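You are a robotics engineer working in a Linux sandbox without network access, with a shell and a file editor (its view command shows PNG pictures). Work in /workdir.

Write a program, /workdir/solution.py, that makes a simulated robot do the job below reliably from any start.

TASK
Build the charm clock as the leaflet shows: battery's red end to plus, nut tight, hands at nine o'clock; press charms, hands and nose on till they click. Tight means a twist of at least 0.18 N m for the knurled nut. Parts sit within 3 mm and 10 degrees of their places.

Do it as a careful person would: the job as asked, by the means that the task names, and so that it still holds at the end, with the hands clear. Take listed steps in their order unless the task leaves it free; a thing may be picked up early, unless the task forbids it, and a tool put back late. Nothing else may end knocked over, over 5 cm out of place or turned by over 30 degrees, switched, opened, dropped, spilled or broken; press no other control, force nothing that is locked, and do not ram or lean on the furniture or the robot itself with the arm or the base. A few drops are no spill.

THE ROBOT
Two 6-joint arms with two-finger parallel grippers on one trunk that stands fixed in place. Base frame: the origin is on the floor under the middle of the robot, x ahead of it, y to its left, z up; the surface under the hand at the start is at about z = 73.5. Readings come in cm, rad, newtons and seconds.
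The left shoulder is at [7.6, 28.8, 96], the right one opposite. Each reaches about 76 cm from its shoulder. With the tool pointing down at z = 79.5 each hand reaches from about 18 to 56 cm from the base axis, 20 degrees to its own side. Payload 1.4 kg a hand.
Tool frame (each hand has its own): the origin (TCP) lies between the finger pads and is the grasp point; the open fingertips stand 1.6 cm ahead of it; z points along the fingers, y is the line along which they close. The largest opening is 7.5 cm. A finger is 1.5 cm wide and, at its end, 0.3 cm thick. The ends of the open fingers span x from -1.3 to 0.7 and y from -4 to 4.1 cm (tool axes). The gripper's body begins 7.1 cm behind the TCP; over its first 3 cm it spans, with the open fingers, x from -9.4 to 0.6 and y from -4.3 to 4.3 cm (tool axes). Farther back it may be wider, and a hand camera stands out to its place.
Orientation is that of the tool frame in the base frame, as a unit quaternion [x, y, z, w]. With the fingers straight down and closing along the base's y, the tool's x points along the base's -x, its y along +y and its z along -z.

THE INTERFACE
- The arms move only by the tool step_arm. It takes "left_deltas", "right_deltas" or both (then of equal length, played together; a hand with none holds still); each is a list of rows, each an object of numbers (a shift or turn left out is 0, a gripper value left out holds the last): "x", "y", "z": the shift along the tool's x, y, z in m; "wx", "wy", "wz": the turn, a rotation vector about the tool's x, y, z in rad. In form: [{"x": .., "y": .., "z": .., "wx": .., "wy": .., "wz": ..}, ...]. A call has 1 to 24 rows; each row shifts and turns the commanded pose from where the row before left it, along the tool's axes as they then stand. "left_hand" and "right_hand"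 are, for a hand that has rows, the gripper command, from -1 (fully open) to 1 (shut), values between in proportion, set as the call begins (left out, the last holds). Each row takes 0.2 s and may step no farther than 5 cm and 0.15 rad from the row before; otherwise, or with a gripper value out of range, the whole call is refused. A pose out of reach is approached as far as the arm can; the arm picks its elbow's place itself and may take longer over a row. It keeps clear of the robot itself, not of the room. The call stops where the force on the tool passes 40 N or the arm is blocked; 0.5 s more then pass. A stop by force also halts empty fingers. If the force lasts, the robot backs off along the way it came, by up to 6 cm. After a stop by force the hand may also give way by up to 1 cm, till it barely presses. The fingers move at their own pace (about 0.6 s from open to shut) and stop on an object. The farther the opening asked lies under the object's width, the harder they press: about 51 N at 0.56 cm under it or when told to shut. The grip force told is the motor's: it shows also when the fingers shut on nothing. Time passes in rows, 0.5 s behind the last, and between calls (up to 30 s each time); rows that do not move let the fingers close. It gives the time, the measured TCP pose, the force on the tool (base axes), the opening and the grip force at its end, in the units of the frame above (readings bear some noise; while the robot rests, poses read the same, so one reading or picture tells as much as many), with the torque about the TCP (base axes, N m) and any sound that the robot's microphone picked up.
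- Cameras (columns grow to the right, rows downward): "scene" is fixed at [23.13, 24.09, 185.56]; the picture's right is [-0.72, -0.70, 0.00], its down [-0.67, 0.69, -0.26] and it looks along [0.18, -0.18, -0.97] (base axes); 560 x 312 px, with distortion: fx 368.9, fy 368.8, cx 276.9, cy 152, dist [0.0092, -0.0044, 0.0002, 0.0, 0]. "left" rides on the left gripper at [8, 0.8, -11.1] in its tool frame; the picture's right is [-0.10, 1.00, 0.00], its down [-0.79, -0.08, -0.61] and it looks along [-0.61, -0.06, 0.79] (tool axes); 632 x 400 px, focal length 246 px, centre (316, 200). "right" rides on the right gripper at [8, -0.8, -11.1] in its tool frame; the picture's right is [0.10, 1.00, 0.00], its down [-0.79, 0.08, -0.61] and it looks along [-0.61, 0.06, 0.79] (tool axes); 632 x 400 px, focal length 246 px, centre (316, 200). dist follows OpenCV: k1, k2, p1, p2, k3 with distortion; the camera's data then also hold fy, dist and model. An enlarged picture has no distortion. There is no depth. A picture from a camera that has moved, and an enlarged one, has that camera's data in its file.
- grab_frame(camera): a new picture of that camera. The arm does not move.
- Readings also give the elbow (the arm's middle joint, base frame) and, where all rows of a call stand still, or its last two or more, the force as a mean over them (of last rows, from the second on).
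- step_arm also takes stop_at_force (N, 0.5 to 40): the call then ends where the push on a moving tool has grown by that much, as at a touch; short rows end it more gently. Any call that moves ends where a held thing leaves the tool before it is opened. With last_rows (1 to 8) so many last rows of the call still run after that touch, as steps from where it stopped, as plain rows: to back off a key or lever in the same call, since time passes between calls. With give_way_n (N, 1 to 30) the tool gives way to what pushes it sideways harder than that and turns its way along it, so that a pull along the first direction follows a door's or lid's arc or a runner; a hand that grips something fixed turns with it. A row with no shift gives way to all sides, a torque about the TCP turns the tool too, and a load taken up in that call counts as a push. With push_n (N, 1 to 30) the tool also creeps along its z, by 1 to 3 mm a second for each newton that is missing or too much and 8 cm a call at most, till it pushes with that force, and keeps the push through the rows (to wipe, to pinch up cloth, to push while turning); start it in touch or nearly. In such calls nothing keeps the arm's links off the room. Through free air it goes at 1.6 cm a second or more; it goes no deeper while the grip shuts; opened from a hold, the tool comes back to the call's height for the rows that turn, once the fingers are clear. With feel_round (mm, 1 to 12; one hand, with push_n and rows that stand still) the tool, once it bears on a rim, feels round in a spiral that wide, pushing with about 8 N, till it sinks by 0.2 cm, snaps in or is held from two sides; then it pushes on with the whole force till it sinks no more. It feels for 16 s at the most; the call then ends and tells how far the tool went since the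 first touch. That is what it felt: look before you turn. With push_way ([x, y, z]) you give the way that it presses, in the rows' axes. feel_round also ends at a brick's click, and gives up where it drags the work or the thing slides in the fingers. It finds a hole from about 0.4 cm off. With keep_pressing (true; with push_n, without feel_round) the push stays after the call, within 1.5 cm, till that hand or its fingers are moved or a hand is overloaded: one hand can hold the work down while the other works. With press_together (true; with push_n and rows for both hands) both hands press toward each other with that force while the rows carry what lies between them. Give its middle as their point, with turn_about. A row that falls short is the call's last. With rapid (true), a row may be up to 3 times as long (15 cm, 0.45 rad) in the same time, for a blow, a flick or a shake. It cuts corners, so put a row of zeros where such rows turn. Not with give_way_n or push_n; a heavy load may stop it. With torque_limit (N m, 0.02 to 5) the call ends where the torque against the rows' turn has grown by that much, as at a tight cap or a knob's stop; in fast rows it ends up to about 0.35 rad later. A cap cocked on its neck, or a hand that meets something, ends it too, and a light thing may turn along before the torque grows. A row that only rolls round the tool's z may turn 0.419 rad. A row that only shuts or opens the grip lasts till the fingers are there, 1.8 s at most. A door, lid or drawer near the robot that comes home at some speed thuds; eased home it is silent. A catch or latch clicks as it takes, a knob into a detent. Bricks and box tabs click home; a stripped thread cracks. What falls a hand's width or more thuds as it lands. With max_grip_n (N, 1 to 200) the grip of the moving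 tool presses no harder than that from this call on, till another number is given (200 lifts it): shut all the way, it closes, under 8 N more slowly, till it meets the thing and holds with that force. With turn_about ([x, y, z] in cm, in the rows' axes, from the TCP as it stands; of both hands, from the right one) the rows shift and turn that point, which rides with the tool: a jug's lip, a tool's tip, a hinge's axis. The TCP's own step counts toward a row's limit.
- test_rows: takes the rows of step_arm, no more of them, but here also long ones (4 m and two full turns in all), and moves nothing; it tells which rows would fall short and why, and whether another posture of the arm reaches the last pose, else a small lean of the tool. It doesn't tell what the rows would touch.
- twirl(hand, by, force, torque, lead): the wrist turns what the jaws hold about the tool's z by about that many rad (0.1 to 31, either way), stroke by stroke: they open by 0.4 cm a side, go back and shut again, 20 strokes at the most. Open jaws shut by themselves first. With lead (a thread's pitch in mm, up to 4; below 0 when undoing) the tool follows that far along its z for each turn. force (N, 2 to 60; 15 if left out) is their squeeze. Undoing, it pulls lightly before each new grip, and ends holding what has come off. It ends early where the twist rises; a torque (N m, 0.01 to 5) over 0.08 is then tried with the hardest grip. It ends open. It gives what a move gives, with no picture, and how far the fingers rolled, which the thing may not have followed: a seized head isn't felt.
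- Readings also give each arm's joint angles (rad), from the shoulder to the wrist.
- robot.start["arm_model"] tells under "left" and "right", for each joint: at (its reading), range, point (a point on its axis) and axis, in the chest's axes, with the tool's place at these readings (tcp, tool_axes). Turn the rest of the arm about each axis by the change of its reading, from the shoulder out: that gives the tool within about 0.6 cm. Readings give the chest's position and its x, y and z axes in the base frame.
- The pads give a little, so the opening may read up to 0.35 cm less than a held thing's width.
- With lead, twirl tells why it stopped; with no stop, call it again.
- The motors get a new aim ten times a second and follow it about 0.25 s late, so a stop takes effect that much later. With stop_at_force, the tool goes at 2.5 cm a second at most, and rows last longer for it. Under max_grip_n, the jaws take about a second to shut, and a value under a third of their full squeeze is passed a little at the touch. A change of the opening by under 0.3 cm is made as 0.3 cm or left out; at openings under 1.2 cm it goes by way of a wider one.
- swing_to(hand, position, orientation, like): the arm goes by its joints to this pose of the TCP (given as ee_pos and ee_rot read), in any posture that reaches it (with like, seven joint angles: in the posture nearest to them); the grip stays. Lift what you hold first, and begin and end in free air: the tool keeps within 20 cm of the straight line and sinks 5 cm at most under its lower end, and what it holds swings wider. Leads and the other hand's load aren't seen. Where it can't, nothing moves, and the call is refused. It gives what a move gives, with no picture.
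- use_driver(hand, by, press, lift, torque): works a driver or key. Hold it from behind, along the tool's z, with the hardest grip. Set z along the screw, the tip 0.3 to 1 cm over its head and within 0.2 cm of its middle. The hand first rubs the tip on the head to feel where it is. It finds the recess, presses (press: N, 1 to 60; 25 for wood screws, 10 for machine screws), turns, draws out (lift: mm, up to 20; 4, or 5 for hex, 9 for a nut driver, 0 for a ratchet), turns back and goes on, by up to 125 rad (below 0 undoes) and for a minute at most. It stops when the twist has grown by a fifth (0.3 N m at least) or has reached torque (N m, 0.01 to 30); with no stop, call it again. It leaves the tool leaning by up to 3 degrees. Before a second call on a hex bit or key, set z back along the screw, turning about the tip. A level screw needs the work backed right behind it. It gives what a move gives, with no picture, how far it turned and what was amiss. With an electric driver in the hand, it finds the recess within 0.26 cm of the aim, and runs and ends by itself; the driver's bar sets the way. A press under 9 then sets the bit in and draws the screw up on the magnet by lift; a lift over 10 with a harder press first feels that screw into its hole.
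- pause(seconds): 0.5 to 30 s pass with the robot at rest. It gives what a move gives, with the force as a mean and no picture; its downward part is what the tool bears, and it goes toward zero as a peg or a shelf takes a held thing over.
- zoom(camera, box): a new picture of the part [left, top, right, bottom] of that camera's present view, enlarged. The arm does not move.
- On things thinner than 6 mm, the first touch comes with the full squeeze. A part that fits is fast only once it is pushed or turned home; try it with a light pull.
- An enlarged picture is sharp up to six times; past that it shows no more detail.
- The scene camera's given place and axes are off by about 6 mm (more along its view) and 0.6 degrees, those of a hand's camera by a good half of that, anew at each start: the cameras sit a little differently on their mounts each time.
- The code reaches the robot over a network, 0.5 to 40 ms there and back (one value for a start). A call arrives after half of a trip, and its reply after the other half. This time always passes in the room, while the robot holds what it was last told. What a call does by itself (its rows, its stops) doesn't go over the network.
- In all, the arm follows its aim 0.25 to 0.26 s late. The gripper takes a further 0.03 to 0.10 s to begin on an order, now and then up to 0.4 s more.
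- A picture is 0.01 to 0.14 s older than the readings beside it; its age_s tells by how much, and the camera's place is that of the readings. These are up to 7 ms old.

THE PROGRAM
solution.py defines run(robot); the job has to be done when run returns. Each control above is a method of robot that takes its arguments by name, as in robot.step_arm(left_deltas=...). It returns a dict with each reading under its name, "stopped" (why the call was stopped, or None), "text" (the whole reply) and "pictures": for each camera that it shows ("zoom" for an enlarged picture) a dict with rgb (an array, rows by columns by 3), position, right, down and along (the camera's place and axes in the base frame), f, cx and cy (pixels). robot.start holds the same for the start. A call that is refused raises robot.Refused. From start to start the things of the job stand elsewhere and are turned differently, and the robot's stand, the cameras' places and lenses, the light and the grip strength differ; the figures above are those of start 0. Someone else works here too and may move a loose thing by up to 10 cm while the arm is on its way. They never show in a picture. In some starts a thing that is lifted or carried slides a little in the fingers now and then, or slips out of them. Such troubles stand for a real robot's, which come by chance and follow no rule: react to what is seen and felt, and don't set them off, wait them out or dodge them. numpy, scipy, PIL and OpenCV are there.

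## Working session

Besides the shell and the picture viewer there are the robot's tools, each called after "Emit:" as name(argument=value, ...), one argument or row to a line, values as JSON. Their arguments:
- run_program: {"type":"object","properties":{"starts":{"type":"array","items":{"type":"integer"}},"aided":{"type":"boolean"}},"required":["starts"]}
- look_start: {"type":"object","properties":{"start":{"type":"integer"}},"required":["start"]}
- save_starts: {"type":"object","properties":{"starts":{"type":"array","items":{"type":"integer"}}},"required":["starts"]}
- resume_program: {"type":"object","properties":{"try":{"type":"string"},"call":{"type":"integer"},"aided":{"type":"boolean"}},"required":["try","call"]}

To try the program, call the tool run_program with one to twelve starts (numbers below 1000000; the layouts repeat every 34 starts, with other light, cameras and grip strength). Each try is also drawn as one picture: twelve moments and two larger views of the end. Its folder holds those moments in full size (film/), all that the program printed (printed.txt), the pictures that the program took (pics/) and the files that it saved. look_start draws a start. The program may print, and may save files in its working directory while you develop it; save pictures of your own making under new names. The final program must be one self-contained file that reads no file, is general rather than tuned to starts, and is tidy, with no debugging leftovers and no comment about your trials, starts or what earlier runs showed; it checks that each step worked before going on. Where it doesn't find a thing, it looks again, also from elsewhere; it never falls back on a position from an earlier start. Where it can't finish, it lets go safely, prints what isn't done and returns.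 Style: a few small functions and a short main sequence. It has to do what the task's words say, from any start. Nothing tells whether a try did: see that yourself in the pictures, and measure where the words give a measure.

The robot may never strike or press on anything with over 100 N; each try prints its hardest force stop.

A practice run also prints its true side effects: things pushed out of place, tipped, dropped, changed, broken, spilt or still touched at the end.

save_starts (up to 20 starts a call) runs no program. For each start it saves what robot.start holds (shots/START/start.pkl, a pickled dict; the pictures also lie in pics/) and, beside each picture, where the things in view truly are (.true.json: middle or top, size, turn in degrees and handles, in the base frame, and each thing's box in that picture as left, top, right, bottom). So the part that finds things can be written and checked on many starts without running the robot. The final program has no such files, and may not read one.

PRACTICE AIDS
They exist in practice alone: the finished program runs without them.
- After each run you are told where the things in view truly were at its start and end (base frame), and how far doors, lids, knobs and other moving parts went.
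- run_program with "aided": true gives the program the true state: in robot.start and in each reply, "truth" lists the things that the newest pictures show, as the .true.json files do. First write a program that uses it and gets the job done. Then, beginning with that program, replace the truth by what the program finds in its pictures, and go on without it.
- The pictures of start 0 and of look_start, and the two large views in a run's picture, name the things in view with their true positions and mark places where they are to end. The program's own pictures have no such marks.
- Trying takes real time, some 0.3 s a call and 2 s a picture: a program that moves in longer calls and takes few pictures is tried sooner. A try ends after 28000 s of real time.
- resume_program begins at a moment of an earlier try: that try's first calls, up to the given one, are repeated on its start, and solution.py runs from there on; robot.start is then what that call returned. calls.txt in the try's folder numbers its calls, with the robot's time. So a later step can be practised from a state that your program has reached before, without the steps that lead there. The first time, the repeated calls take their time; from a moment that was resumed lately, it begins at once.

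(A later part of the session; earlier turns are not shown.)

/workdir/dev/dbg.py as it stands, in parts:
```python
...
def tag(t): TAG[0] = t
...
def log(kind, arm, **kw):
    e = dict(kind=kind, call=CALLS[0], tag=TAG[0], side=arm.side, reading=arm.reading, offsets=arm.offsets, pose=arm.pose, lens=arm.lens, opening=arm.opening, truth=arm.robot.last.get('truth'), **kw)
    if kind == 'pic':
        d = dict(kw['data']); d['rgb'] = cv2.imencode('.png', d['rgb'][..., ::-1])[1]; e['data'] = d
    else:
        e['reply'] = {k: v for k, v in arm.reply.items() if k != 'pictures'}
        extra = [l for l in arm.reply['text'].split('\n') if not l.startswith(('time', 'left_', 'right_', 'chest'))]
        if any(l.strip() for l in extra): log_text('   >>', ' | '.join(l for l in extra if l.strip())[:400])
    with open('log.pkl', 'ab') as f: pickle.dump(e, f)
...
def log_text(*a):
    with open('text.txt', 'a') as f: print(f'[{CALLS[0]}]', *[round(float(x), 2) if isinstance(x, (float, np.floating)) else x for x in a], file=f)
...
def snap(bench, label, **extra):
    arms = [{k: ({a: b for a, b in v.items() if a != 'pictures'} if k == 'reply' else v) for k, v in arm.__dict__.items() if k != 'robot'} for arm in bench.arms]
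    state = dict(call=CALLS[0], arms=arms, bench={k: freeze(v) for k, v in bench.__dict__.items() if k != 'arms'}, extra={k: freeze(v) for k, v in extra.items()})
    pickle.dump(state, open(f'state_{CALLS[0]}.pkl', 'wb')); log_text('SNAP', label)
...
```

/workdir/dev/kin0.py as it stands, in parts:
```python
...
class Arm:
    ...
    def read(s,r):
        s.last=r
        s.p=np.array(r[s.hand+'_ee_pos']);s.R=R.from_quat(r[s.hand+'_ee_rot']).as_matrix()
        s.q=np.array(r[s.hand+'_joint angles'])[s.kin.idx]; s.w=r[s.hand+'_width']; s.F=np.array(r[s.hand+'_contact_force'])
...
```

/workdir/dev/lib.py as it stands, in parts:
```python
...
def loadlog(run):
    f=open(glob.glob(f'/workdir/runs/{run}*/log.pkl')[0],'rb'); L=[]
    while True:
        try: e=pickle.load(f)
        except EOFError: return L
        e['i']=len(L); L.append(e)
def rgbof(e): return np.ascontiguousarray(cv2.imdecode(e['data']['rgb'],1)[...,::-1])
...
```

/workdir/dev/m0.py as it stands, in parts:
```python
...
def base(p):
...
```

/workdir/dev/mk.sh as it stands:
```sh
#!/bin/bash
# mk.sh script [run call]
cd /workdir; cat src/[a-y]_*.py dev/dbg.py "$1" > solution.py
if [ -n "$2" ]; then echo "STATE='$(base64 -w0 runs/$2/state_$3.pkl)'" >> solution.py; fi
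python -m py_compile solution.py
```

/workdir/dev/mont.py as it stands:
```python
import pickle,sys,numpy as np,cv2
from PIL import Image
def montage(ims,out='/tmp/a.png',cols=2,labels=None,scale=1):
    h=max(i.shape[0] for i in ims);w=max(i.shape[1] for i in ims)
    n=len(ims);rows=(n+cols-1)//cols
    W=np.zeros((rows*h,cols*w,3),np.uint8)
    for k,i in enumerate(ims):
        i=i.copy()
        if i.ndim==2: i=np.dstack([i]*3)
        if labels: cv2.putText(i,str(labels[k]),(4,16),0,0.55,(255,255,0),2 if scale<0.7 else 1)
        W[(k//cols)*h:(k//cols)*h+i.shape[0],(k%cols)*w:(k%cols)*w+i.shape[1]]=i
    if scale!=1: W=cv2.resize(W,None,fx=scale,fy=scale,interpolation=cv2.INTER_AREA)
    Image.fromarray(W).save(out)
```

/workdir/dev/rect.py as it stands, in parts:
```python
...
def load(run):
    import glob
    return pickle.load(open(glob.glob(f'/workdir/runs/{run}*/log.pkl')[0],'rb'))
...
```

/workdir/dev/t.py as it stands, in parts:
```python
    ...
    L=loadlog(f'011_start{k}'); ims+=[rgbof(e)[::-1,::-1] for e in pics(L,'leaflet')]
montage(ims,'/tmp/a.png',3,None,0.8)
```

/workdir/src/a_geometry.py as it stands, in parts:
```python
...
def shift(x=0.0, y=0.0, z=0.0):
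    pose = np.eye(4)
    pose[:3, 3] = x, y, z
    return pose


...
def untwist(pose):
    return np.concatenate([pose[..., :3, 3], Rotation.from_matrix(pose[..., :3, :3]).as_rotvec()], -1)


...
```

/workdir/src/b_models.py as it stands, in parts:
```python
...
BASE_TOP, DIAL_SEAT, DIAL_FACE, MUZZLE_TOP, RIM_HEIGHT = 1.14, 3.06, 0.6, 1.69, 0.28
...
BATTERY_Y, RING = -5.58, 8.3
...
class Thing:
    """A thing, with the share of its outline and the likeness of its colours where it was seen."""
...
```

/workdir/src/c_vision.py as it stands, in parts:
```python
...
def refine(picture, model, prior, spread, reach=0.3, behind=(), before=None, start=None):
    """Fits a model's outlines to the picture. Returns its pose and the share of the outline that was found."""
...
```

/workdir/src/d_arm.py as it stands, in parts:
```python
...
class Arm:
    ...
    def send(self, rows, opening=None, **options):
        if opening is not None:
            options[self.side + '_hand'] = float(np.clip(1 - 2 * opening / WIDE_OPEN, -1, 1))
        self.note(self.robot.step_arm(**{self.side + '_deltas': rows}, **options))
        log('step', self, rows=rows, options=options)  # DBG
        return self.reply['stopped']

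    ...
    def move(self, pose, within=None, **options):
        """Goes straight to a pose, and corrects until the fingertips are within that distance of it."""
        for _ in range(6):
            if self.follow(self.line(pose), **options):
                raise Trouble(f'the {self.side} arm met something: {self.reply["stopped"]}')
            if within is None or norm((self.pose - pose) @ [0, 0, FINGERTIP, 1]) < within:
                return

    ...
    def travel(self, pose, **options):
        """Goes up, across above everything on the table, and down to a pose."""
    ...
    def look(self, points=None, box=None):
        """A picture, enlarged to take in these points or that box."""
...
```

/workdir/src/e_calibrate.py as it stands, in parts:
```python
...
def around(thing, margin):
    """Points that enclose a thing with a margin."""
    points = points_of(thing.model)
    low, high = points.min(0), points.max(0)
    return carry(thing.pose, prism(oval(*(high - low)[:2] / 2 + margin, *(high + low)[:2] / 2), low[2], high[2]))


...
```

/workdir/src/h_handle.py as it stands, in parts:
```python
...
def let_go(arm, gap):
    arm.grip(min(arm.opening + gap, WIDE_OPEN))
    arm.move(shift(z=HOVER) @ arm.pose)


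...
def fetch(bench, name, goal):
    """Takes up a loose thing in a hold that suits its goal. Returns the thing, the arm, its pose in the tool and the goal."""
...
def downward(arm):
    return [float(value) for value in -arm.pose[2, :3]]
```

Emit:
run_program(
  starts=[2,17],
  aided=true,
)

```text
start 2: the program ran to its end; ended at 216 s after 132 calls; force stops 0; side effects: clock dial is still touched; picture: runs/012_start2/film.png
truly, at the start (base frame, cm): bear face dial middle [37.5, 33.0, 74.3], turned 82.0 degrees; clock battery middle [60.6, 19.0, 74.2], turned -11.0 degrees; knurled nut middle [64.6, -6.8, 73.9], turned -180.0 degrees; red bear charm middle [41.1, -27.7, 74.0], turned 65.0 degrees; pink heart charm middle [30.1, -0.5, 74.0], turned -112.0 degrees; gold star charm middle [45.1, -21.8, 74.0], turned 161.0 degrees; yellow bear charm middle [35.8, -40.2, 74.0], turned 141.0 degrees; gold star charm middle [42.0, -38.7, 74.0], turned 84.0 degrees; pink heart charm middle [55.1, -26.3, 74.0], turned -85.0 degrees; blue bear charm middle [33.2, -11.7, 74.0], turned 18.0 degrees; pink heart charm middle [38.9, -20.2, 74.0], turned -99.0 degrees; gold star charm middle [28.9, -25.9, 74.0], turned 68.0 degrees; green bear charm middle [52.7, -12.2, 74.0], turned -88.0 degrees; gold star charm middle [51.8, -36.5, 74.0], turned -98.0 degrees; pink heart charm middle [38.5, -9.2, 74.0], turned -123.0 degrees; hour hand middle [52.4, -21.5, 73.9], turned 176.0 degrees
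truly, at the end (base frame, cm): bear face dial middle [46.0, 5.0, 83.6], turned -90.0 degrees; clock battery middle [40.2, 5.0, 75.4], turned -90.0 degrees; knurled nut middle [64.6, -6.8, 73.9], turned -180.0 degrees; red bear charm middle [41.1, -27.7, 74.0], turned 65.0 degrees; pink heart charm middle [30.1, -0.5, 74.0], turned -112.0 degrees; gold star charm middle [45.1, -21.8, 74.0], turned 161.0 degrees; yellow bear charm middle [35.8, -40.2, 74.0], turned 141.0 degrees; gold star charm middle [42.0, -38.7, 74.0], turned 84.0 degrees; pink heart charm middle [55.1, -26.3, 74.0], turned -85.0 degrees; blue bear charm middle [33.2, -11.7, 74.0], turned 18.0 degrees; pink heart charm middle [38.9, -20.2, 74.0], turned -99.0 degrees; gold star charm middle [28.9, -25.9, 74.0], turned 68.0 degrees; green bear charm middle [52.7, -12.2, 74.0], turned -88.0 degrees; gold star charm middle [51.8, -36.5, 74.0], turned -98.0 degrees; pink heart charm middle [38.5, -9.2, 74.0], turned -123.0 degrees; hour hand middle [52.4, -21.5, 73.9], turned 176.0 degrees

start 17: the program ran to its end; ended at 217 s after 134 calls; force stops 0; side effects: clock dial is still touched; picture: runs/012_start17/film.png
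truly, at the start (base frame, cm): bear face dial middle [45.0, 33.2, 74.3], turned -39.0 degrees; clock battery middle [66.5, 14.5, 74.2], turned 98.0 degrees; knurled nut middle [65.3, 3.5, 73.9], turned -5.0 degrees; red bear charm middle [48.9, -28.9, 74.0], turned -73.0 degrees; pink heart charm middle [44.9, -14.9, 74.0], turned -68.0 degrees; gold star charm middle [55.8, -17.6, 74.0], turned -63.0 degrees; yellow bear charm middle [31.2, -39.4, 74.0], turned -36.0 degrees; gold star charm middle [35.2, -33.9, 74.0], turned -170.0 degrees; pink heart charm middle [44.0, -24.2, 74.0], turned -72.0 degrees; blue bear charm middle [34.4, -10.4, 74.0], turned -47.0 degrees; pink heart charm middle [59.6, -8.9, 74.0], turned -68.0 degrees; gold star charm middle [49.2, -20.3, 74.0], turned -164.0 degrees; green bear charm middle [65.2, -6.5, 74.0], turned 160.0 degrees; gold star charm middle [55.0, -30.6, 74.0], turned 73.0 degrees; pink heart charm middle [51.3, -12.4, 74.0], turned -115.0 degrees; hour hand middle [66.4, -15.5, 73.9], turned 70.0 degrees
truly, at the end (base frame, cm): bear face dial middle [51.0, 5.2, 83.8], turned -90.0 degrees; clock battery middle [45.2, 5.0, 75.4], turned -90.0 degrees; knurled nut middle [65.3, 3.5, 73.9], turned -5.0 degrees; red bear charm middle [48.9, -28.9, 74.0], turned -73.0 degrees; pink heart charm middle [44.9, -14.9, 74.0], turned -68.0 degrees; gold star charm middle [55.8, -17.6, 74.0], turned -63.0 degrees; yellow bear charm middle [31.2, -39.4, 74.0], turned -36.0 degrees; gold star charm middle [35.2, -33.9, 74.0], turned -170.0 degrees; pink heart charm middle [44.0, -24.2, 74.0], turned -72.0 degrees; blue bear charm middle [34.4, -10.4, 74.0], turned -47.0 degrees; pink heart charm middle [59.6, -8.9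, 74.0], turned -68.0 degrees; gold star charm middle [49.2, -20.3, 74.0], turned -164.0 degrees; green bear charm middle [65.2, -6.5, 74.0], turned 160.0 degrees; gold star charm middle [55.0, -30.6, 74.0], turned 73.0 degrees; pink heart charm middle [51.3, -12.4, 74.0], turned -115.0 degrees; hour hand middle [66.4, -15.5, 73.9], turned 70.0 degrees
```

```bash
cd /workdir; grep -v -E "\] (cal|seen) " runs/012_start2/text.txt | cut -c1-330; grep -v -E "\] (cal|seen) " runs/012_start17/text.txt | sed -n '/SNAP setup/,$p' | cut -c1-330
cat > dev/show.py <<'EOF'
from lib import *
# show.py run out cols scale tagprefixes [from call] [to call]
run,cols,scale,tags=sys.argv[1],int(sys.argv[2]),float(sys.argv[3]),tuple(sys.argv[4].split(','))
lo=int(sys.argv[5]) if len(sys.argv)>5 else 0; hi=int(sys.argv[6]) if len(sys.argv)>6 else 1e9
ims=[]
for r in run.split(','):
  for e in loadlog(r):
    if e['kind']=='pic' and e['tag'].startswith(tags) and lo<=e['call']<=hi:
        im=cv2.resize(rgbof(e),None,fx=scale,fy=scale,interpolation=cv2.INTER_AREA); cv2.putText(im,f"{e['call']} {e['tag']}",(3,12),0,0.45,(255,255,0)); ims.append(im)
ims=[cv2.resize(im,ims[0].shape[1::-1]) for im in ims]
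while len(ims)%cols: ims.append(ims[0]*0)
cv2.imwrite('/tmp/a.png',np.vstack([np.hstack(ims[i:i+cols]) for i in range(0,len(ims),cols)])[...,::-1]); print(len(ims))
EOF
cd dev; python show.py 012_start2 3 0.7 hover,atpart,held,target,felt,after
```

```text
[1]    >> right joints allow a turn about the tool's z of: [2.094, -2.094]
[2]    >> left joints allow a turn about the tool's z of: [2.269, -1.92]
[3] large base [0.43, 0.8]
[4]    >> left joints allow a turn about the tool's z of: [2.094, -2.094]
[5]    >> left joints allow a turn about the tool's z of: [2.094, -2.094]
[6] large base [0.8]
[7]    >> left joints allow a turn about the tool's z of: [0.349, -0.873]
[8]    >> left joints allow a turn about the tool's z of: [0.349, -0.873]
[9] large base [0.08]
[10]    >> left joints allow a turn about the tool's z of: [3.142, -1.047]
[11]    >> left joints allow a turn about the tool's z of: [0.873, -0.349]
[12]    >> left joints allow a turn about the tool's z of: [0.873, -0.349]
[13] large base [0.85, 0.15]
[14]    >> left joints allow a turn about the tool's z of: [0.698, -3.491]
[15]    >> left joints allow a turn about the tool's z of: [0.524, -3.665]
[16]    >> left joints allow a turn about the tool's z of: [0.524, -3.665]
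[18]    >> left joints allow a turn about the tool's z of: [3.665, -0.524]
[19]    >> left joints allow a turn about the tool's z of: [3.665, -0.349]
[20]    >> left joints allow a turn about the tool's z of: [3.665, -0.349]
[22]    >> left joints allow a turn about the tool's z of: [1.222, -2.967]
[23]    >> left joints allow a turn about the tool's z of: [1.047, -2.967]
[24]    >> left joints allow a turn about the tool's z of: [1.047, -2.967]
[26]    >> left joints allow a turn about the tool's z of: [3.316, -0.698]
[27]    >> left joints allow a turn about the tool's z of: [3.491, -0.698]
[28]    >> left joints allow a turn about the tool's z of: [3.491, -0.698]
[30]    >> left joints allow a turn about the tool's z of: [2.618, -1.571]
[31]    >> left joints allow a turn about the tool's z of: [2.618, -1.571]
[33]    >> left joints allow a turn about the tool's z of: [1.571, -2.618]
[34]    >> left joints allow a turn about the tool's z of: [1.571, -2.618]
[36]    >> left joints allow a turn about the tool's z of: [2.269, -1.92]
[37] large dial [0.93, 0.17, 0.0]
[41]    >> left joints allow a turn about the tool's z of: [2.443, -1.745]
[45]    >> left joints allow a turn about the tool's z of: [2.269, -1.92]
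[49]    >> left joints allow a turn about the tool's z of: [2.094, -2.094]
[50]    >> right joints allow a turn about the tool's z of: [2.094, -2.094]
[51]    >> right joints allow a turn about the tool's z of: [2.094, -2.094]
[52] large base [0.18, 0.04]
[53]    >> right joints allow a turn about the tool's z of: [3.491, -0.698]
[54]    >> right joints allow a turn about the tool's z of: [3.491, -0.698]
[55] large base [0.9]
[56]    >> right joints allow a turn about the tool's z of: [1.222, -2.967]
[57]    >> right joints allow a turn about the tool's z of: [0.698, -0.873]
[58]    >> right joints allow a turn about the tool's z of: [0.698, -0.873]
[59] large base [0.88]
[60]    >> right joints allow a turn about the tool's z of: [2.443, -1.745]
[61]    >> right joints allow a turn about the tool's z of: [2.443, -1.745]
[63]    >> right joints allow a turn about the tool's z of: [1.047, -0.349]
[64]    >> right joints allow a turn about the tool's z of: [1.047, -0.349]
[66]    >> right joints allow a turn about the tool's z of: [3.665, -0.524]
[67]    >> right joints allow a turn about the tool's z of: [3.665, -0.524]
[69]    >> right joints allow a turn about the tool's z of: [0.873, -3.142]
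[70]    >> right joints allow a turn about the tool's z of: [0.873, -3.316]
[71]    >> right joints allow a turn about the tool's z of: [0.873, -3.316]
[73]    >> right joints allow a turn about the tool's z of: [0.175, -1.047]
[74]    >> right joints allow a turn about the tool's z of: [0.175, -1.047]
[76]    >> right joints allow a turn about the tool's z of: [2.269, -1.92]
[77]    >> right joints allow a turn about the tool's z of: [2.269, -1.92]
[79]    >> right hand out of reach, approached as far as the arm can: row 9 (row 9: joint 4 at its end (1 is at the shoulder); short by 2.7 cm and 0.122 rad) | right joints allow a turn about the tool's z of: [1.92, -2.269]
[83]    >> right hand out of reach, approached as far as the arm can: row 1 (row 1: joint 4 at its end (1 is at the shoulder); short by 0.9 cm and 0.035 rad) | right joints allow a turn about the tool's z of: [1.92, -2.269]
[87]    >> right joints allow a turn about the tool's z of: [1.92, -2.269]
[90] dial [37.41 33.07 74.33] 81.84 0.93 0.24
[90] heart [38.18 -9.01 74.11] -128.37 0.92 0.48
[90] star [ 44.7  -21.37  74.07] 17.05 0.96 0.53
[90] hour hand [ 52.   -21.47  73.85] -91.52 0.93 0.4
[90] heart [ 54.59 -26.13  74.03] -89.16 0.92 0.45
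[90] star [ 28.39 -25.88  74.07] 68.26 0.97 0.54
[90] blue bear [ 32.69 -11.7   74.1 ] 18.27 0.96 0.4
[90] heart [29.69 -0.51 74.08] -111.8 0.92 0.51
[90] green bear [ 52.39 -12.    73.99] -88.0 0.94 0.36
[90] star [ 41.58 -39.19  73.97] 12.28 0.93 0.56
[90] red bear [ 40.62 -28.24  73.95] 64.88 0.96 0.47
[90] minute hand [ 61.91 -29.99  73.9 ] -109.78 0.97 0.38
[90] heart [ 38.51 -20.73  73.97] -99.55 1.0 0.5
[90] star [ 51.45 -37.16  74.12] 45.48 1.0 0.52
[90] battery [60.53 18.17 74.27] -10.64 0.78 0.48
[90] nose [ 63.99 -14.11  74.1 ] 0.04 0.95 0.45
[90] nut [64.62 -7.32 73.91] 0.11 0.99 0.55
[90] SNAP setup
[90] route battery 0.42 left final pitch 18.0 cost 0.21 width 1.38
[91]    >> right joints allow a turn about the tool's z of: [1.92, -2.269]
[92]    >> left joints allow a turn about the tool's z of: [2.094, -1.92]
[93] hover battery 0.73 0.39 [ 0.07  0.75 -0.14] -0.81 z -0.07
[94]    >> left joints allow a turn about the tool's z of: [2.094, -2.094]
[95]    >> left joints allow a turn about the tool's z of: [2.094, -2.094]
[96]    >> left joints allow a turn about the tool's z of: [2.094, -2.094]
[97]    >> left joints allow a turn about the tool's z of: [2.094, -2.094]
[98]    >> left joints allow a turn about the tool's z of: [2.094, -2.094]
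[99]    >> left joints allow a turn about the tool's z of: [2.094, -2.094]
[100]    >> left joints allow a turn about the tool's z of: [2.094, -2.094]
[100] at part [ 0.02 -0.    0.2 ] dz -0.2
[102]    >> left joints allow a turn about the tool's z of: [2.094, -2.094]
[102] gripped 1.26 1.38
[103]    >> left joints allow a turn about the tool's z of: [2.094, -2.094]
[104] held battery 0.79 [ 0.1   0.01  0.    0.03  0.98 -0.1 ] 1.26
[105]    >> left joints allow a turn about the tool's z of: [1.047, -3.142]
[105] SNAP battery above
[105] above [-0.09  0.44  2.41  1.32  0.09  0.34] F [0.8, -0.4, 1.1] w 1.26
[106] held battery 0.67 [-0.02  0.    0.01  0.    0.21 -0.1 ] 1.26
[107] base 0.85 [ 0.12 -0.09 -0.08 -0.06 -0.07  0.08]
[108]    >> left joints allow a turn about the tool's z of: [1.047, -3.142]
[109]    >> left joints allow a turn about the tool's z of: [1.047, -3.142]
[110]    >> left joints allow a turn about the tool's z of: [1.047, -3.142]
[111]    >> left joints allow a turn about the tool's z of: [1.047, -3.142]
[112]    >> left joints allow a turn about the tool's z of: [1.047, -3.142]
[113]    >> left joints allow a turn about the tool's z of: [1.047, -3.142]
[113] near [ 0.01 -0.04  0.98 -0.13 -0.09  0.02] F [-0.9, 0.9, -0.2] w 1.26
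[114]    >> left joints allow a turn about the tool's z of: [1.047, -3.142] | the left tool went since the first touch: [-0.01, -0.01, -0.44] | heard: snap | stopped in row 3 (left hand): it sank and bears again, or is held from two sides; the commanded pose is now the measured one
[114] felt [-0.   -0.07 -0.04 -0.74  0.31  0.13] F [0.3, -0.4, 2.6] w 1.26
[116]    >> left joints allow a turn about the tool's z of: [1.047, -3.142]
[117]    >> left joints allow a turn about the tool's z of: [1.047, -3.142]
[118] SNAP battery in
[118] route dial 0.02 left final pitch 0.0 cost 0.01 width 4.56
[119]    >> left joints allow a turn about the tool's z of: [2.967, -1.222]
[120]    >> left joints allow a turn about the tool's z of: [3.665, -0.524]
[121] hover dial 0.92 0.38 [ 0.07 -0.04 -0.2 ] -0.11 z -0.21
[122]    >> left joints allow a turn about the tool's z of: [3.665, -0.524]
[123]    >> left joints allow a turn about the tool's z of: [3.665, -0.524]
[124]    >> left joints allow a turn about the tool's z of: [3.665, -0.524]
[125]    >> left joints allow a turn about the tool's z of: [3.665, -0.524]
[125] at part [0.04 0.08 0.09] dz -0.09
[127]    >> left joints allow a turn about the tool's z of: [3.665, -0.524]
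[127] gripped 4.52 4.56
[128]    >> left joints allow a turn about the tool's z of: [3.665, -0.524]
[129] held dial 0.93 [ 0.03  0.   -0.05  0.1  -0.12  0.  ] 4.52
[130]    >> left joints allow a turn about the tool's z of: [1.571, -2.443]
[131]    >> left joints allow a turn about the tool's z of: [1.396, -2.793]
[131] above [-0.04  0.2   6.12  0.61  0.17 -0.04] F [0.1, -0.4, -0.8] w 4.52
[132] held dial 0.93 [-0.    0.   -0.   -0.02  0.02  0.01] 4.52
[132] SNAP dial above
[83] SNAP setup
[83] route battery 3.19 left [32. 14.] pitch 36.0 cost 4.0 width 4.9
[84]    >> right joints allow a turn about the tool's z of: [2.269, -2.094]
[85]    >> left joints allow a turn about the tool's z of: [2.443, -1.745]
[86] hover battery 0.7 0.45 [ 0.24 -0.04 -0.02] 0.56 z -0.04
[87]    >> left joints allow a turn about the tool's z of: [2.443, -1.745]
[88]    >> left joints allow a turn about the tool's z of: [2.443, -1.745]
[89]    >> left joints allow a turn about the tool's z of: [2.443, -1.745]
[90]    >> left joints allow a turn about the tool's z of: [2.443, -1.745]
[91]    >> left joints allow a turn about the tool's z of: [2.443, -1.745]
[92]    >> left joints allow a turn about the tool's z of: [2.443, -1.745]
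[93]    >> left joints allow a turn about the tool's z of: [2.443, -1.745]
[93] at part [ 0.21 -0.02 -0.1 ] dz -0.05
[95]    >> left joints allow a turn about the tool's z of: [2.443, -1.745]
[95] gripped 4.83 4.9
[96]    >> left joints allow a turn about the tool's z of: [2.443, -1.745]
[97] held battery 0.74 [ 0.03 -0.12 -0.07  0.03 -0.58  0.18] 4.83
[98]    >> left joints allow a turn about the tool's z of: [0.698, -3.491]
[99]    >> left joints allow a turn about the tool's z of: [0.698, -3.491]
[99] put [-0.04  0.11 -0.23] [-1.8, 0.2, 1.9]
[100]    >> left joints allow a turn about the tool's z of: [0.698, -3.491]
[101]    >> left joints allow a turn about the tool's z of: [0.698, -3.491]
[101] route battery 0.02 left final pitch 6.0 cost 0.01 width 1.38
[102]    >> left joints allow a turn about the tool's z of: [2.618, -1.571]
[103] hover battery 0.84 0.41 [-0.17  0.02 -0.3 ] 0.66 z -0.3
[104]    >> left joints allow a turn about the tool's z of: [2.618, -1.571]
[105]    >> left joints allow a turn about the tool's z of: [2.618, -1.571]
[105] at part [-0.1   0.01  0.09] dz -0.08
[107]    >> left joints allow a turn about the tool's z of: [2.618, -1.571]
[107] gripped 1.28 1.38
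[108]    >> left joints allow a turn about the tool's z of: [2.618, -1.571]
[109] held battery 0.74 [ 0.02 -0.01 -0.    0.01  0.14 -0.33] 1.28
[110]    >> left joints allow a turn about the tool's z of: [1.047, -3.142]
[110] SNAP battery above
[110] above [-0.11  0.54  2.78  0.82 -0.2   0.78] F [0.1, 0.2, 0.8] w 1.28
[111] held battery 0.68 [-0.06  0.02  0.07 -0.01  0.53  0.13] 1.28
[112] base 0.83 [ 0.04 -0.07 -0.19 -0.15 -0.04  0.14]
[113]    >> left joints allow a turn about the tool's z of: [1.047, -3.142]
[114]    >> left joints allow a turn about the tool's z of: [1.047, -3.142]
[115]    >> left joints allow a turn about the tool's z of: [1.047, -3.142]
[116]    >> left joints allow a turn about the tool's z of: [1.047, -3.142]
[117]    >> left joints allow a turn about the tool's z of: [1.047, -3.142]
[118]    >> left joints allow a turn about the tool's z of: [1.047, -3.142]
[118] near [-0.1  -0.15  0.87 -0.18  0.08  0.05] F [-0.1, 1.3, -0.6] w 1.28
[119]    >> left joints allow a turn about the tool's z of: [1.047, -3.142] | the left tool went since the first touch: [-0.01, -0.01, -0.41] | heard: snap | stopped in row 3 (left hand): it sank and bears again, or is held from two sides; the commanded pose is now the measured one
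[119] felt [-0.02 -0.03 -0.24 -0.77  0.49  0.27] F [0.2, 0.4, 0.6] w 1.28
[121]    >> left joints allow a turn about the tool's z of: [1.047, -3.142]
[122]    >> left joints allow a turn about the tool's z of: [1.047, -3.142]
[123] SNAP battery in
[123] route dial 0.06 left final pitch 6.0 cost 0.01 width 4.56
[124]    >> left joints allow a turn about the tool's z of: [0.698, -3.491]
[125] hover dial 0.94 0.29 [-0.    0.1  -0.11] 0.0 z -0.15
[126]    >> left joints allow a turn about the tool's z of: [0.698, -3.491]
[127]    >> left joints allow a turn about the tool's z of: [0.698, -3.491]
[128]    >> left joints allow a turn about the tool's z of: [0.698, -3.491]
[128] at part [-0.02 -0.02  0.06] dz -0.06
[130]    >> left joints allow a turn about the tool's z of: [0.698, -3.491]
[130] gripped 4.43 4.56
[131]    >> left joints allow a turn about the tool's z of: [0.698, -3.491]
[132] held dial 0.93 [-0.01  0.01  0.1   0.   -0.06  0.07] 4.43
[133]    >> left joints allow a turn about the tool's z of: [0.349, -0.349]
[133] above [-0.29  0.21  6.33  0.5   0.22  0.45] F [-4.3, 2.7, -3.0] w 4.43
[134] held dial 0.92 [-0.01  0.    0.    0.02  0.02  0.01] 4.43
[134] SNAP dial above
12
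```

View /tmp/a.png

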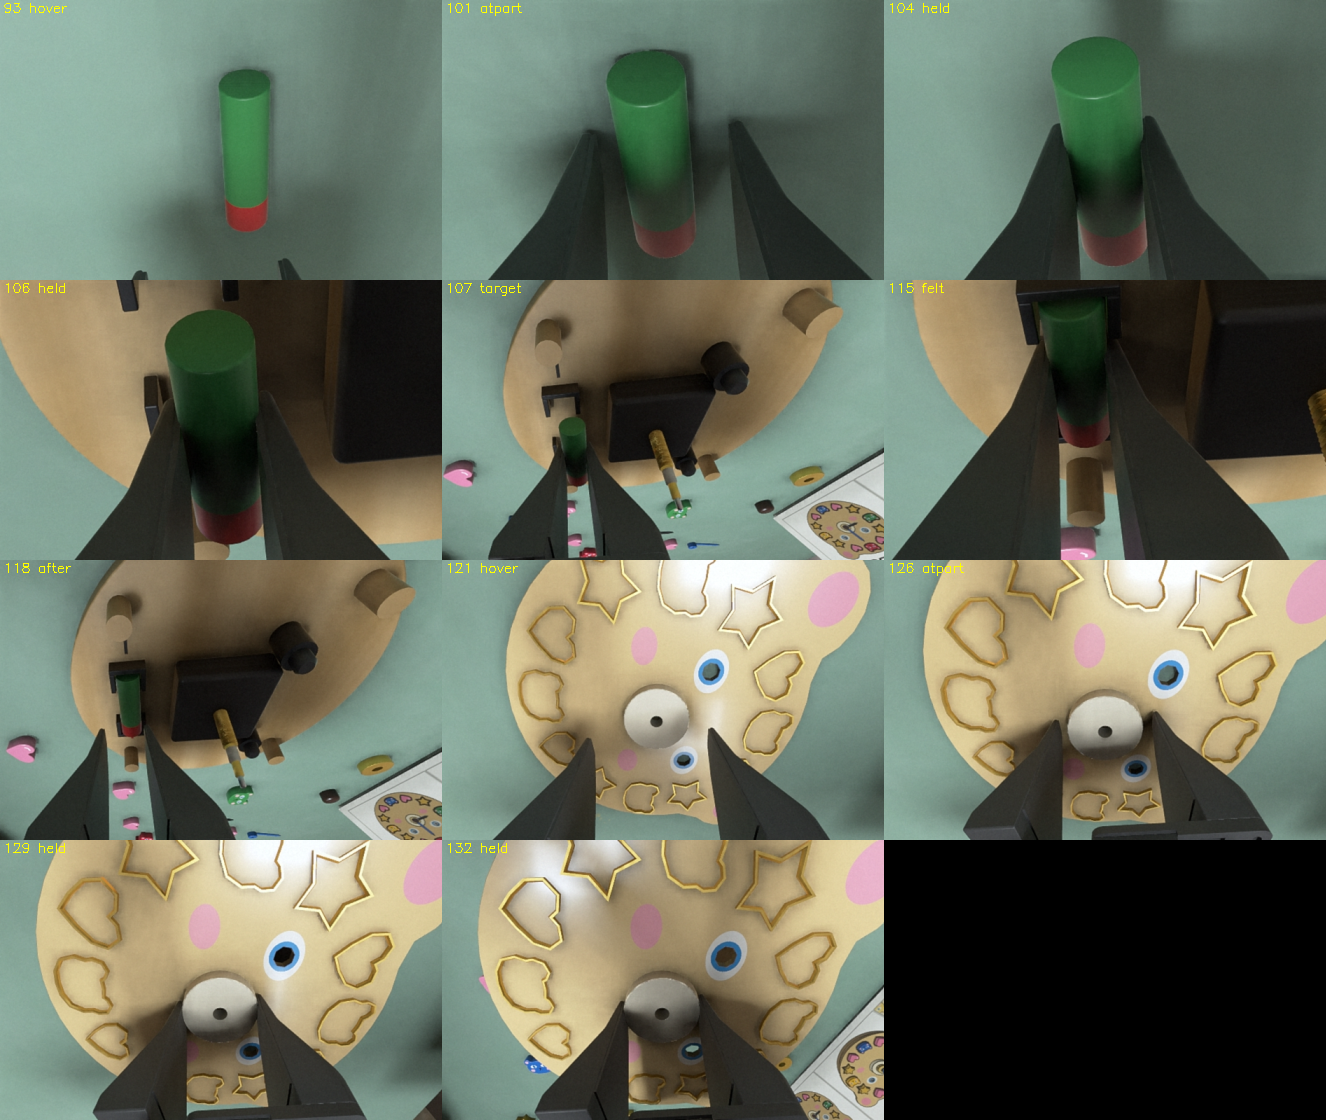

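```bash
cd /workdir; python - <<'EOF'
def sub(f,a,b,n=1):
    s=open(f).read(); assert a in s,(f,a); open(f,'w').write(s.replace(a,b) if n==0 else s.replace(a,b,n))
sub('dev/dbg.py',"if not l.startswith(('time', 'left_', 'right_', 'chest'))]","if not l.startswith(('time', 'left_', 'right_', 'chest')) and 'joints allow' not in l]")
EOF
python - <<'EOF'
import pickle
st=pickle.load(open('/workdir/shots/0/start.pkl','rb')); print(st['arm_model']['left']['range'],st['arm_model']['left']['at'])
import sys; sys.path.insert(0,'/workdir/dev')
from lib import *
L=loadlog('012_start2'); e=[e for e in L if e['call']==114][0]; print(e['reply'].keys()); print(e['reply']['text']); print(e['lens'][:3,3])
EOF
cat > dev/x2.py <<'EOF'
def hour(h): a=h*np.pi/6; return shift(RING*np.sin(a),RING*np.cos(a),DIAL_SEAT+DIAL_FACE)
def report(arm,held,goal,label):
    log_text(label,untwist(inv(goal)@arm.pose@held)*[1,1,1,57.3,57.3,57.3],'F',arm.reply[arm.side+'_contact_force'],'T',arm.reply[arm.side+'_wrist_torque'],'w',arm.opening,'t',arm.reply['time'])
def main(bench,extra):
    thing,held,goal=extra['thing'],extra['held'],extra['goal']; arm=[a for a in bench.arms if a.side==extra['side']][0]
    arm.move(shift(z=5.4)@goal@inv(held),within=0.1)
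    report(arm,held,goal,'near')
    for k in range(6):
        arm.send([{'x':0}]*3,push_n=12,push_way=downward(arm),feel_round=4)
        report(arm,held,goal,'felt')
        if (arm.pose@held)[2,3]<goal[2,3]+0.25: break
    arm.lag=np.zeros(6)
    tag('felt'); arm.look()
    let_go(arm,1.5)
    tag('after'); pic=arm.look(around(Thing('dial',goal),0))
    pose,share=refine(pic,thing.model,goal,(0.3,0.3,0.3,0.02,0.02,0.02),0.5,behind=bench.base.layers)
    log_text('dial',share,untwist(inv(goal)@pose)*[1,1,1,57.3,57.3,57.3])
    thing.pose=goal; bench.loose.remove([t for t in bench.loose if t.name=='dial'][0]); bench.fitted.append(thing)
    snap(bench,'dial in')
    thing,arm,held,goal=fetch(bench,'nut',bench.base.pose@shift(z=DIAL_SEAT+MUZZLE_TOP))
    arm.travel(shift(z=4.3)@goal@inv(held))
    report(arm,held,goal,'above')
    tag('target'); arm.look(around(thing,4))
    snap(bench,'nut above',thing=thing,side=arm.side,held=held,goal=goal)
    arm.move(shift(z=3.7)@goal@inv(held),within=0.1)
    for k in range(4):
        arm.send([{'x':0}]*3,push_n=6,push_way=downward(arm),feel_round=3)
        report(arm,held,goal,'felt')
        tag('felt'); arm.look(around(Thing('nut',goal),3))
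        if (arm.pose@held)[2,3]<goal[2,3]+1.1: break
    snap(bench,'nut on',thing=thing,side=arm.side,held=held,goal=goal)
EOF
dev/mk.sh dev/x2.py 012_start2 132
```

```text
[[-2.58309, 3.01942], [-1.53589, 2.05949], [0.0, 0.0], [0.03491, 3.05433], [-1.53589, 1.53589], [0.03491, 3.10669], [-2.05949, 2.05949]] [0.62762, 0.42097, 0.0, 1.40935, 1.29975, 1.57656, 0.62256]
dict_keys(['stopped', 'text', 'time', 'left_ee_pos', 'left_ee_rot', 'left_contact_force', 'left_mean force', 'left_wrist_torque', 'left_width', 'left_grip_force', 'left_joint angles', 'left_elbow', 'right_ee_pos', 'right_ee_rot', 'right_contact_force', 'right_mean force', 'right_wrist_torque', 'right_width', 'right_grip_force', 'right_joint angles', 'right_elbow', "left joints allow a turn about the tool's z of", 'the left tool went since the first touch', 'chest position', 'chest axes', 'heard', 'stopped in row 3 (left hand)', 'truth'])
time: 190.7
left_ee_pos: [40.19, 4.32, 76.9]
left_ee_rot: [0.691, 0.701, -0.103, 0.14]
left_contact_force: [0.3, -0.4, 2.6]
left_mean force: [-2.61, 1.57, 5.8]
left_wrist_torque: [0.18, 0.04, -0.04]
left_width: 1.26
left_grip_force: 60.8
left_joint angles: [0.628, 0.702, 0.0, 1.745, 0.443, 1.326, -0.897]
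left_elbow: [21.4, 18.81, 116.2]
right_ee_pos: [21.53, -49.43, 97.67]
right_ee_rot: [0.488, 0.871, 0.021, -0.054]
right_contact_force: [0.1, 0.3, 0.5]
right_mean force: [0.64, -0.73, 0.42]
right_wrist_torque: [0.03, 0.0, -0.03]
right_width: 7.51
right_grip_force: 0.1
right_joint angles: [-0.913, 0.183, 0.0, 1.663, 1.41, 1.576, 0.108]
right_elbow: [10.2, -35.4, 121.99]
left joints allow a turn about the tool's z of: [1.047, -3.142]
the left tool went since the first touch: [-0.01, -0.01, -0.44]
chest position: [0.01, -0.01, 95.99]
chest axes: [[1.0, 0.0, 0.0], [0.0, 1.0, 0.0], [0.0, 0.0, 1.0]]
heard: snap
stopped in row 3 (left hand): it sank and bears again, or is held from two sides; the commanded pose is now the measured one
[  7.83   0.49 -11.18]
```

Emit:
resume_program(
  try="012_start2",
  call=132,
  aided=true,
)

```text
start 2: the program ran to its end; ended at 395 s after 57 calls; force stops 0; side effects: clock nut is still touched; picture: runs/013_start2/film.png
truly, at the start (base frame, cm): bear face dial middle [37.5, 33.0, 74.3], turned 82.0 degrees; clock battery middle [60.6, 19.0, 74.2], turned -11.0 degrees; knurled nut middle [64.6, -6.8, 73.9], turned -180.0 degrees; red bear charm middle [41.1, -27.7, 74.0], turned 65.0 degrees; pink heart charm middle [30.1, -0.5, 74.0], turned -112.0 degrees; gold star charm middle [45.1, -21.8, 74.0], turned 161.0 degrees; yellow bear charm middle [35.8, -40.2, 74.0], turned 141.0 degrees; gold star charm middle [42.0, -38.7, 74.0], turned 84.0 degrees; pink heart charm middle [55.1, -26.3, 74.0], turned -85.0 degrees; blue bear charm middle [33.2, -11.7, 74.0], turned 18.0 degrees; pink heart charm middle [38.9, -20.2, 74.0], turned -99.0 degrees; gold star charm middle [28.9, -25.9, 74.0],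 turned 68.0 degrees; green bear charm middle [52.7, -12.2, 74.0], turned -88.0 degrees; gold star charm middle [51.8, -36.5, 74.0], turned -98.0 degrees; pink heart charm middle [38.5, -9.2, 74.0], turned -123.0 degrees; hour hand middle [52.4, -21.5, 73.9], turned 176.0 degrees
truly, at the end (base frame, cm): bear face dial middle [46.0, 5.0, 77.4], turned -90.0 degrees; knurled nut middle [45.9, 5.0, 79.2], turned 79.0 degrees; red bear charm middle [41.1, -27.7, 74.0], turned 65.0 degrees; pink heart charm middle [30.1, -0.5, 74.0], turned -112.0 degrees; yellow bear charm middle [35.8, -40.2, 74.0], turned 141.0 degrees; gold star charm middle [42.0, -38.7, 74.0], turned 84.0 degrees; pink heart charm middle [55.1, -26.3, 74.0], turned -85.0 degrees; blue bear charm middle [33.2, -11.7, 74.0], turned 18.0 degrees; pink heart charm middle [38.9, -20.2, 74.0], turned -99.0 degrees; gold star charm middle [28.9, -25.9, 74.0], turned 68.0 degrees; green bear charm middle [52.7, -12.2, 74.0], turned -88.0 degrees; gold star charm middle [51.8, -36.5, 74.0], turned -98.0 degrees; hour hand middle [52.4, -21.5, 73.9], turned 176.0 degrees; minute hand middle [62.4, -29.4, 73.9], turned -109.0 degrees; nose cap middle [64.1, -13.5, 74.2], turned 155.0 degrees; clock back middle [45.9, 5.0, 77.7], turned -90.0 degrees
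```

```bash
cd /workdir; cut -c1-330 runs/013_start2/text.txt; cd dev; python show.py 013_start2 4 0.55 hover,atpart,held,target,felt,after
```

```text
[138] near [ 0.01 -0.    5.27 -0.12  0.14  0.07] F [0.3, -0.2, -2.1] T [-0.01, 0.01, -0.01] w 4.52 t 221.9
[139]    >> the left tool went since the first touch: [0.01, 0.04, 0.0]
[139] felt [ 0.15  0.39  4.46  1.18 -0.41 -0.02] F [0.7, -1.4, 9.2] T [0.02, 0.16, 0.0] w 4.52 t 240.0
[140]    >> the left tool went since the first touch: [0.03, 0.04, 0.01]
[140] felt [ 0.1   0.39  4.45  1.73 -0.82  0.33] F [-1.5, -0.5, 7.5] T [-0.02, 0.12, -0.02] w 4.52 t 256.7
[141]    >> the left tool went since the first touch: [0.02, 0.04, 0.0]
[141] felt [ 0.08  0.43  4.47  1.95 -1.29 -0.03] F [0.1, -2.9, 10.4] T [-0.01, 0.18, -0.01] w 4.52 t 273.4
[142]    >> the left tool went since the first touch: [0.02, 0.05, 0.0]
[142] felt [ 0.04  0.42  4.44  1.86 -1.23  0.08] F [-2.2, -0.7, 8.1] T [0.01, 0.1, 0.01] w 4.52 t 290.1
[143]    >> the left tool went since the first touch: [0.01, 0.04, 0.0]
[143] felt [ 0.    0.39  4.41  1.95 -1.29 -0.03] F [-3.8, 0.5, 6.4] T [0.01, 0.12, -0.01] w 4.52 t 306.8
[144]    >> the left tool went since the first touch: [0.02, 0.04, 0.0]
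[144] felt [-0.01  0.41  4.45  2.04 -1.36  0.06] F [0.5, -1.0, 8.0] T [0.01, 0.15, -0.01] w 4.52 t 323.6
[148] dial 0.06 [-0.05  0.03 -0.18 -0.23  0.24  0.12]
[148] SNAP dial in
[148] route nut 2.14 right [38. 20.] pitch 48.0 cost 1.86 width 2.5
[151] hover nut 0.86 0.53 [ 0.15  0.14 -0.26] -0.5 z -0.3
[156] at part [0.02 0.06 0.07] dz -0.06
[158] gripped 2.35 2.5
[160] held nut 0.73 [ 0.11  0.08 -0.11  0.28  0.52  0.55] 2.35
[162] put [ 0.09 -0.15 -0.18] [-0.6, -0.6, 0.3]
[164] route nut 0.02 left final pitch 0.0 cost 0.01 width 2.5
[168] hover nut 0.9 0.36 [-0.01 -0.39 -0.11] 1.68 z -0.11
[175] at part [ 0.13 -0.1   0.03] dz -0.03
[177] gripped 2.41 2.5
[179] held nut 0.75 [-0.04  0.02 -0.04  0.04 -0.15  1.46] 2.41
[180] above [-0.23  0.42  5.03  0.66 -0.62  1.07] F [0.0, -0.2, 0.0] T [0.03, 0.01, 0.0] w 2.41 t 378.3
[181] SNAP nut above
[188]    >> the left tool went since the first touch: [-0.05, 0.23, -2.45] | stopped in row 3 (left hand): it sank and bears again, or is held from two sides; the commanded pose is now the measured one
[188] felt [-0.08  0.14  0.47  0.33  1.32  0.26] F [0.7, -0.4, 0.7] T [-0.1, 0.02, 0.01] w 2.41 t 395.0
[189] SNAP nut on
12
```

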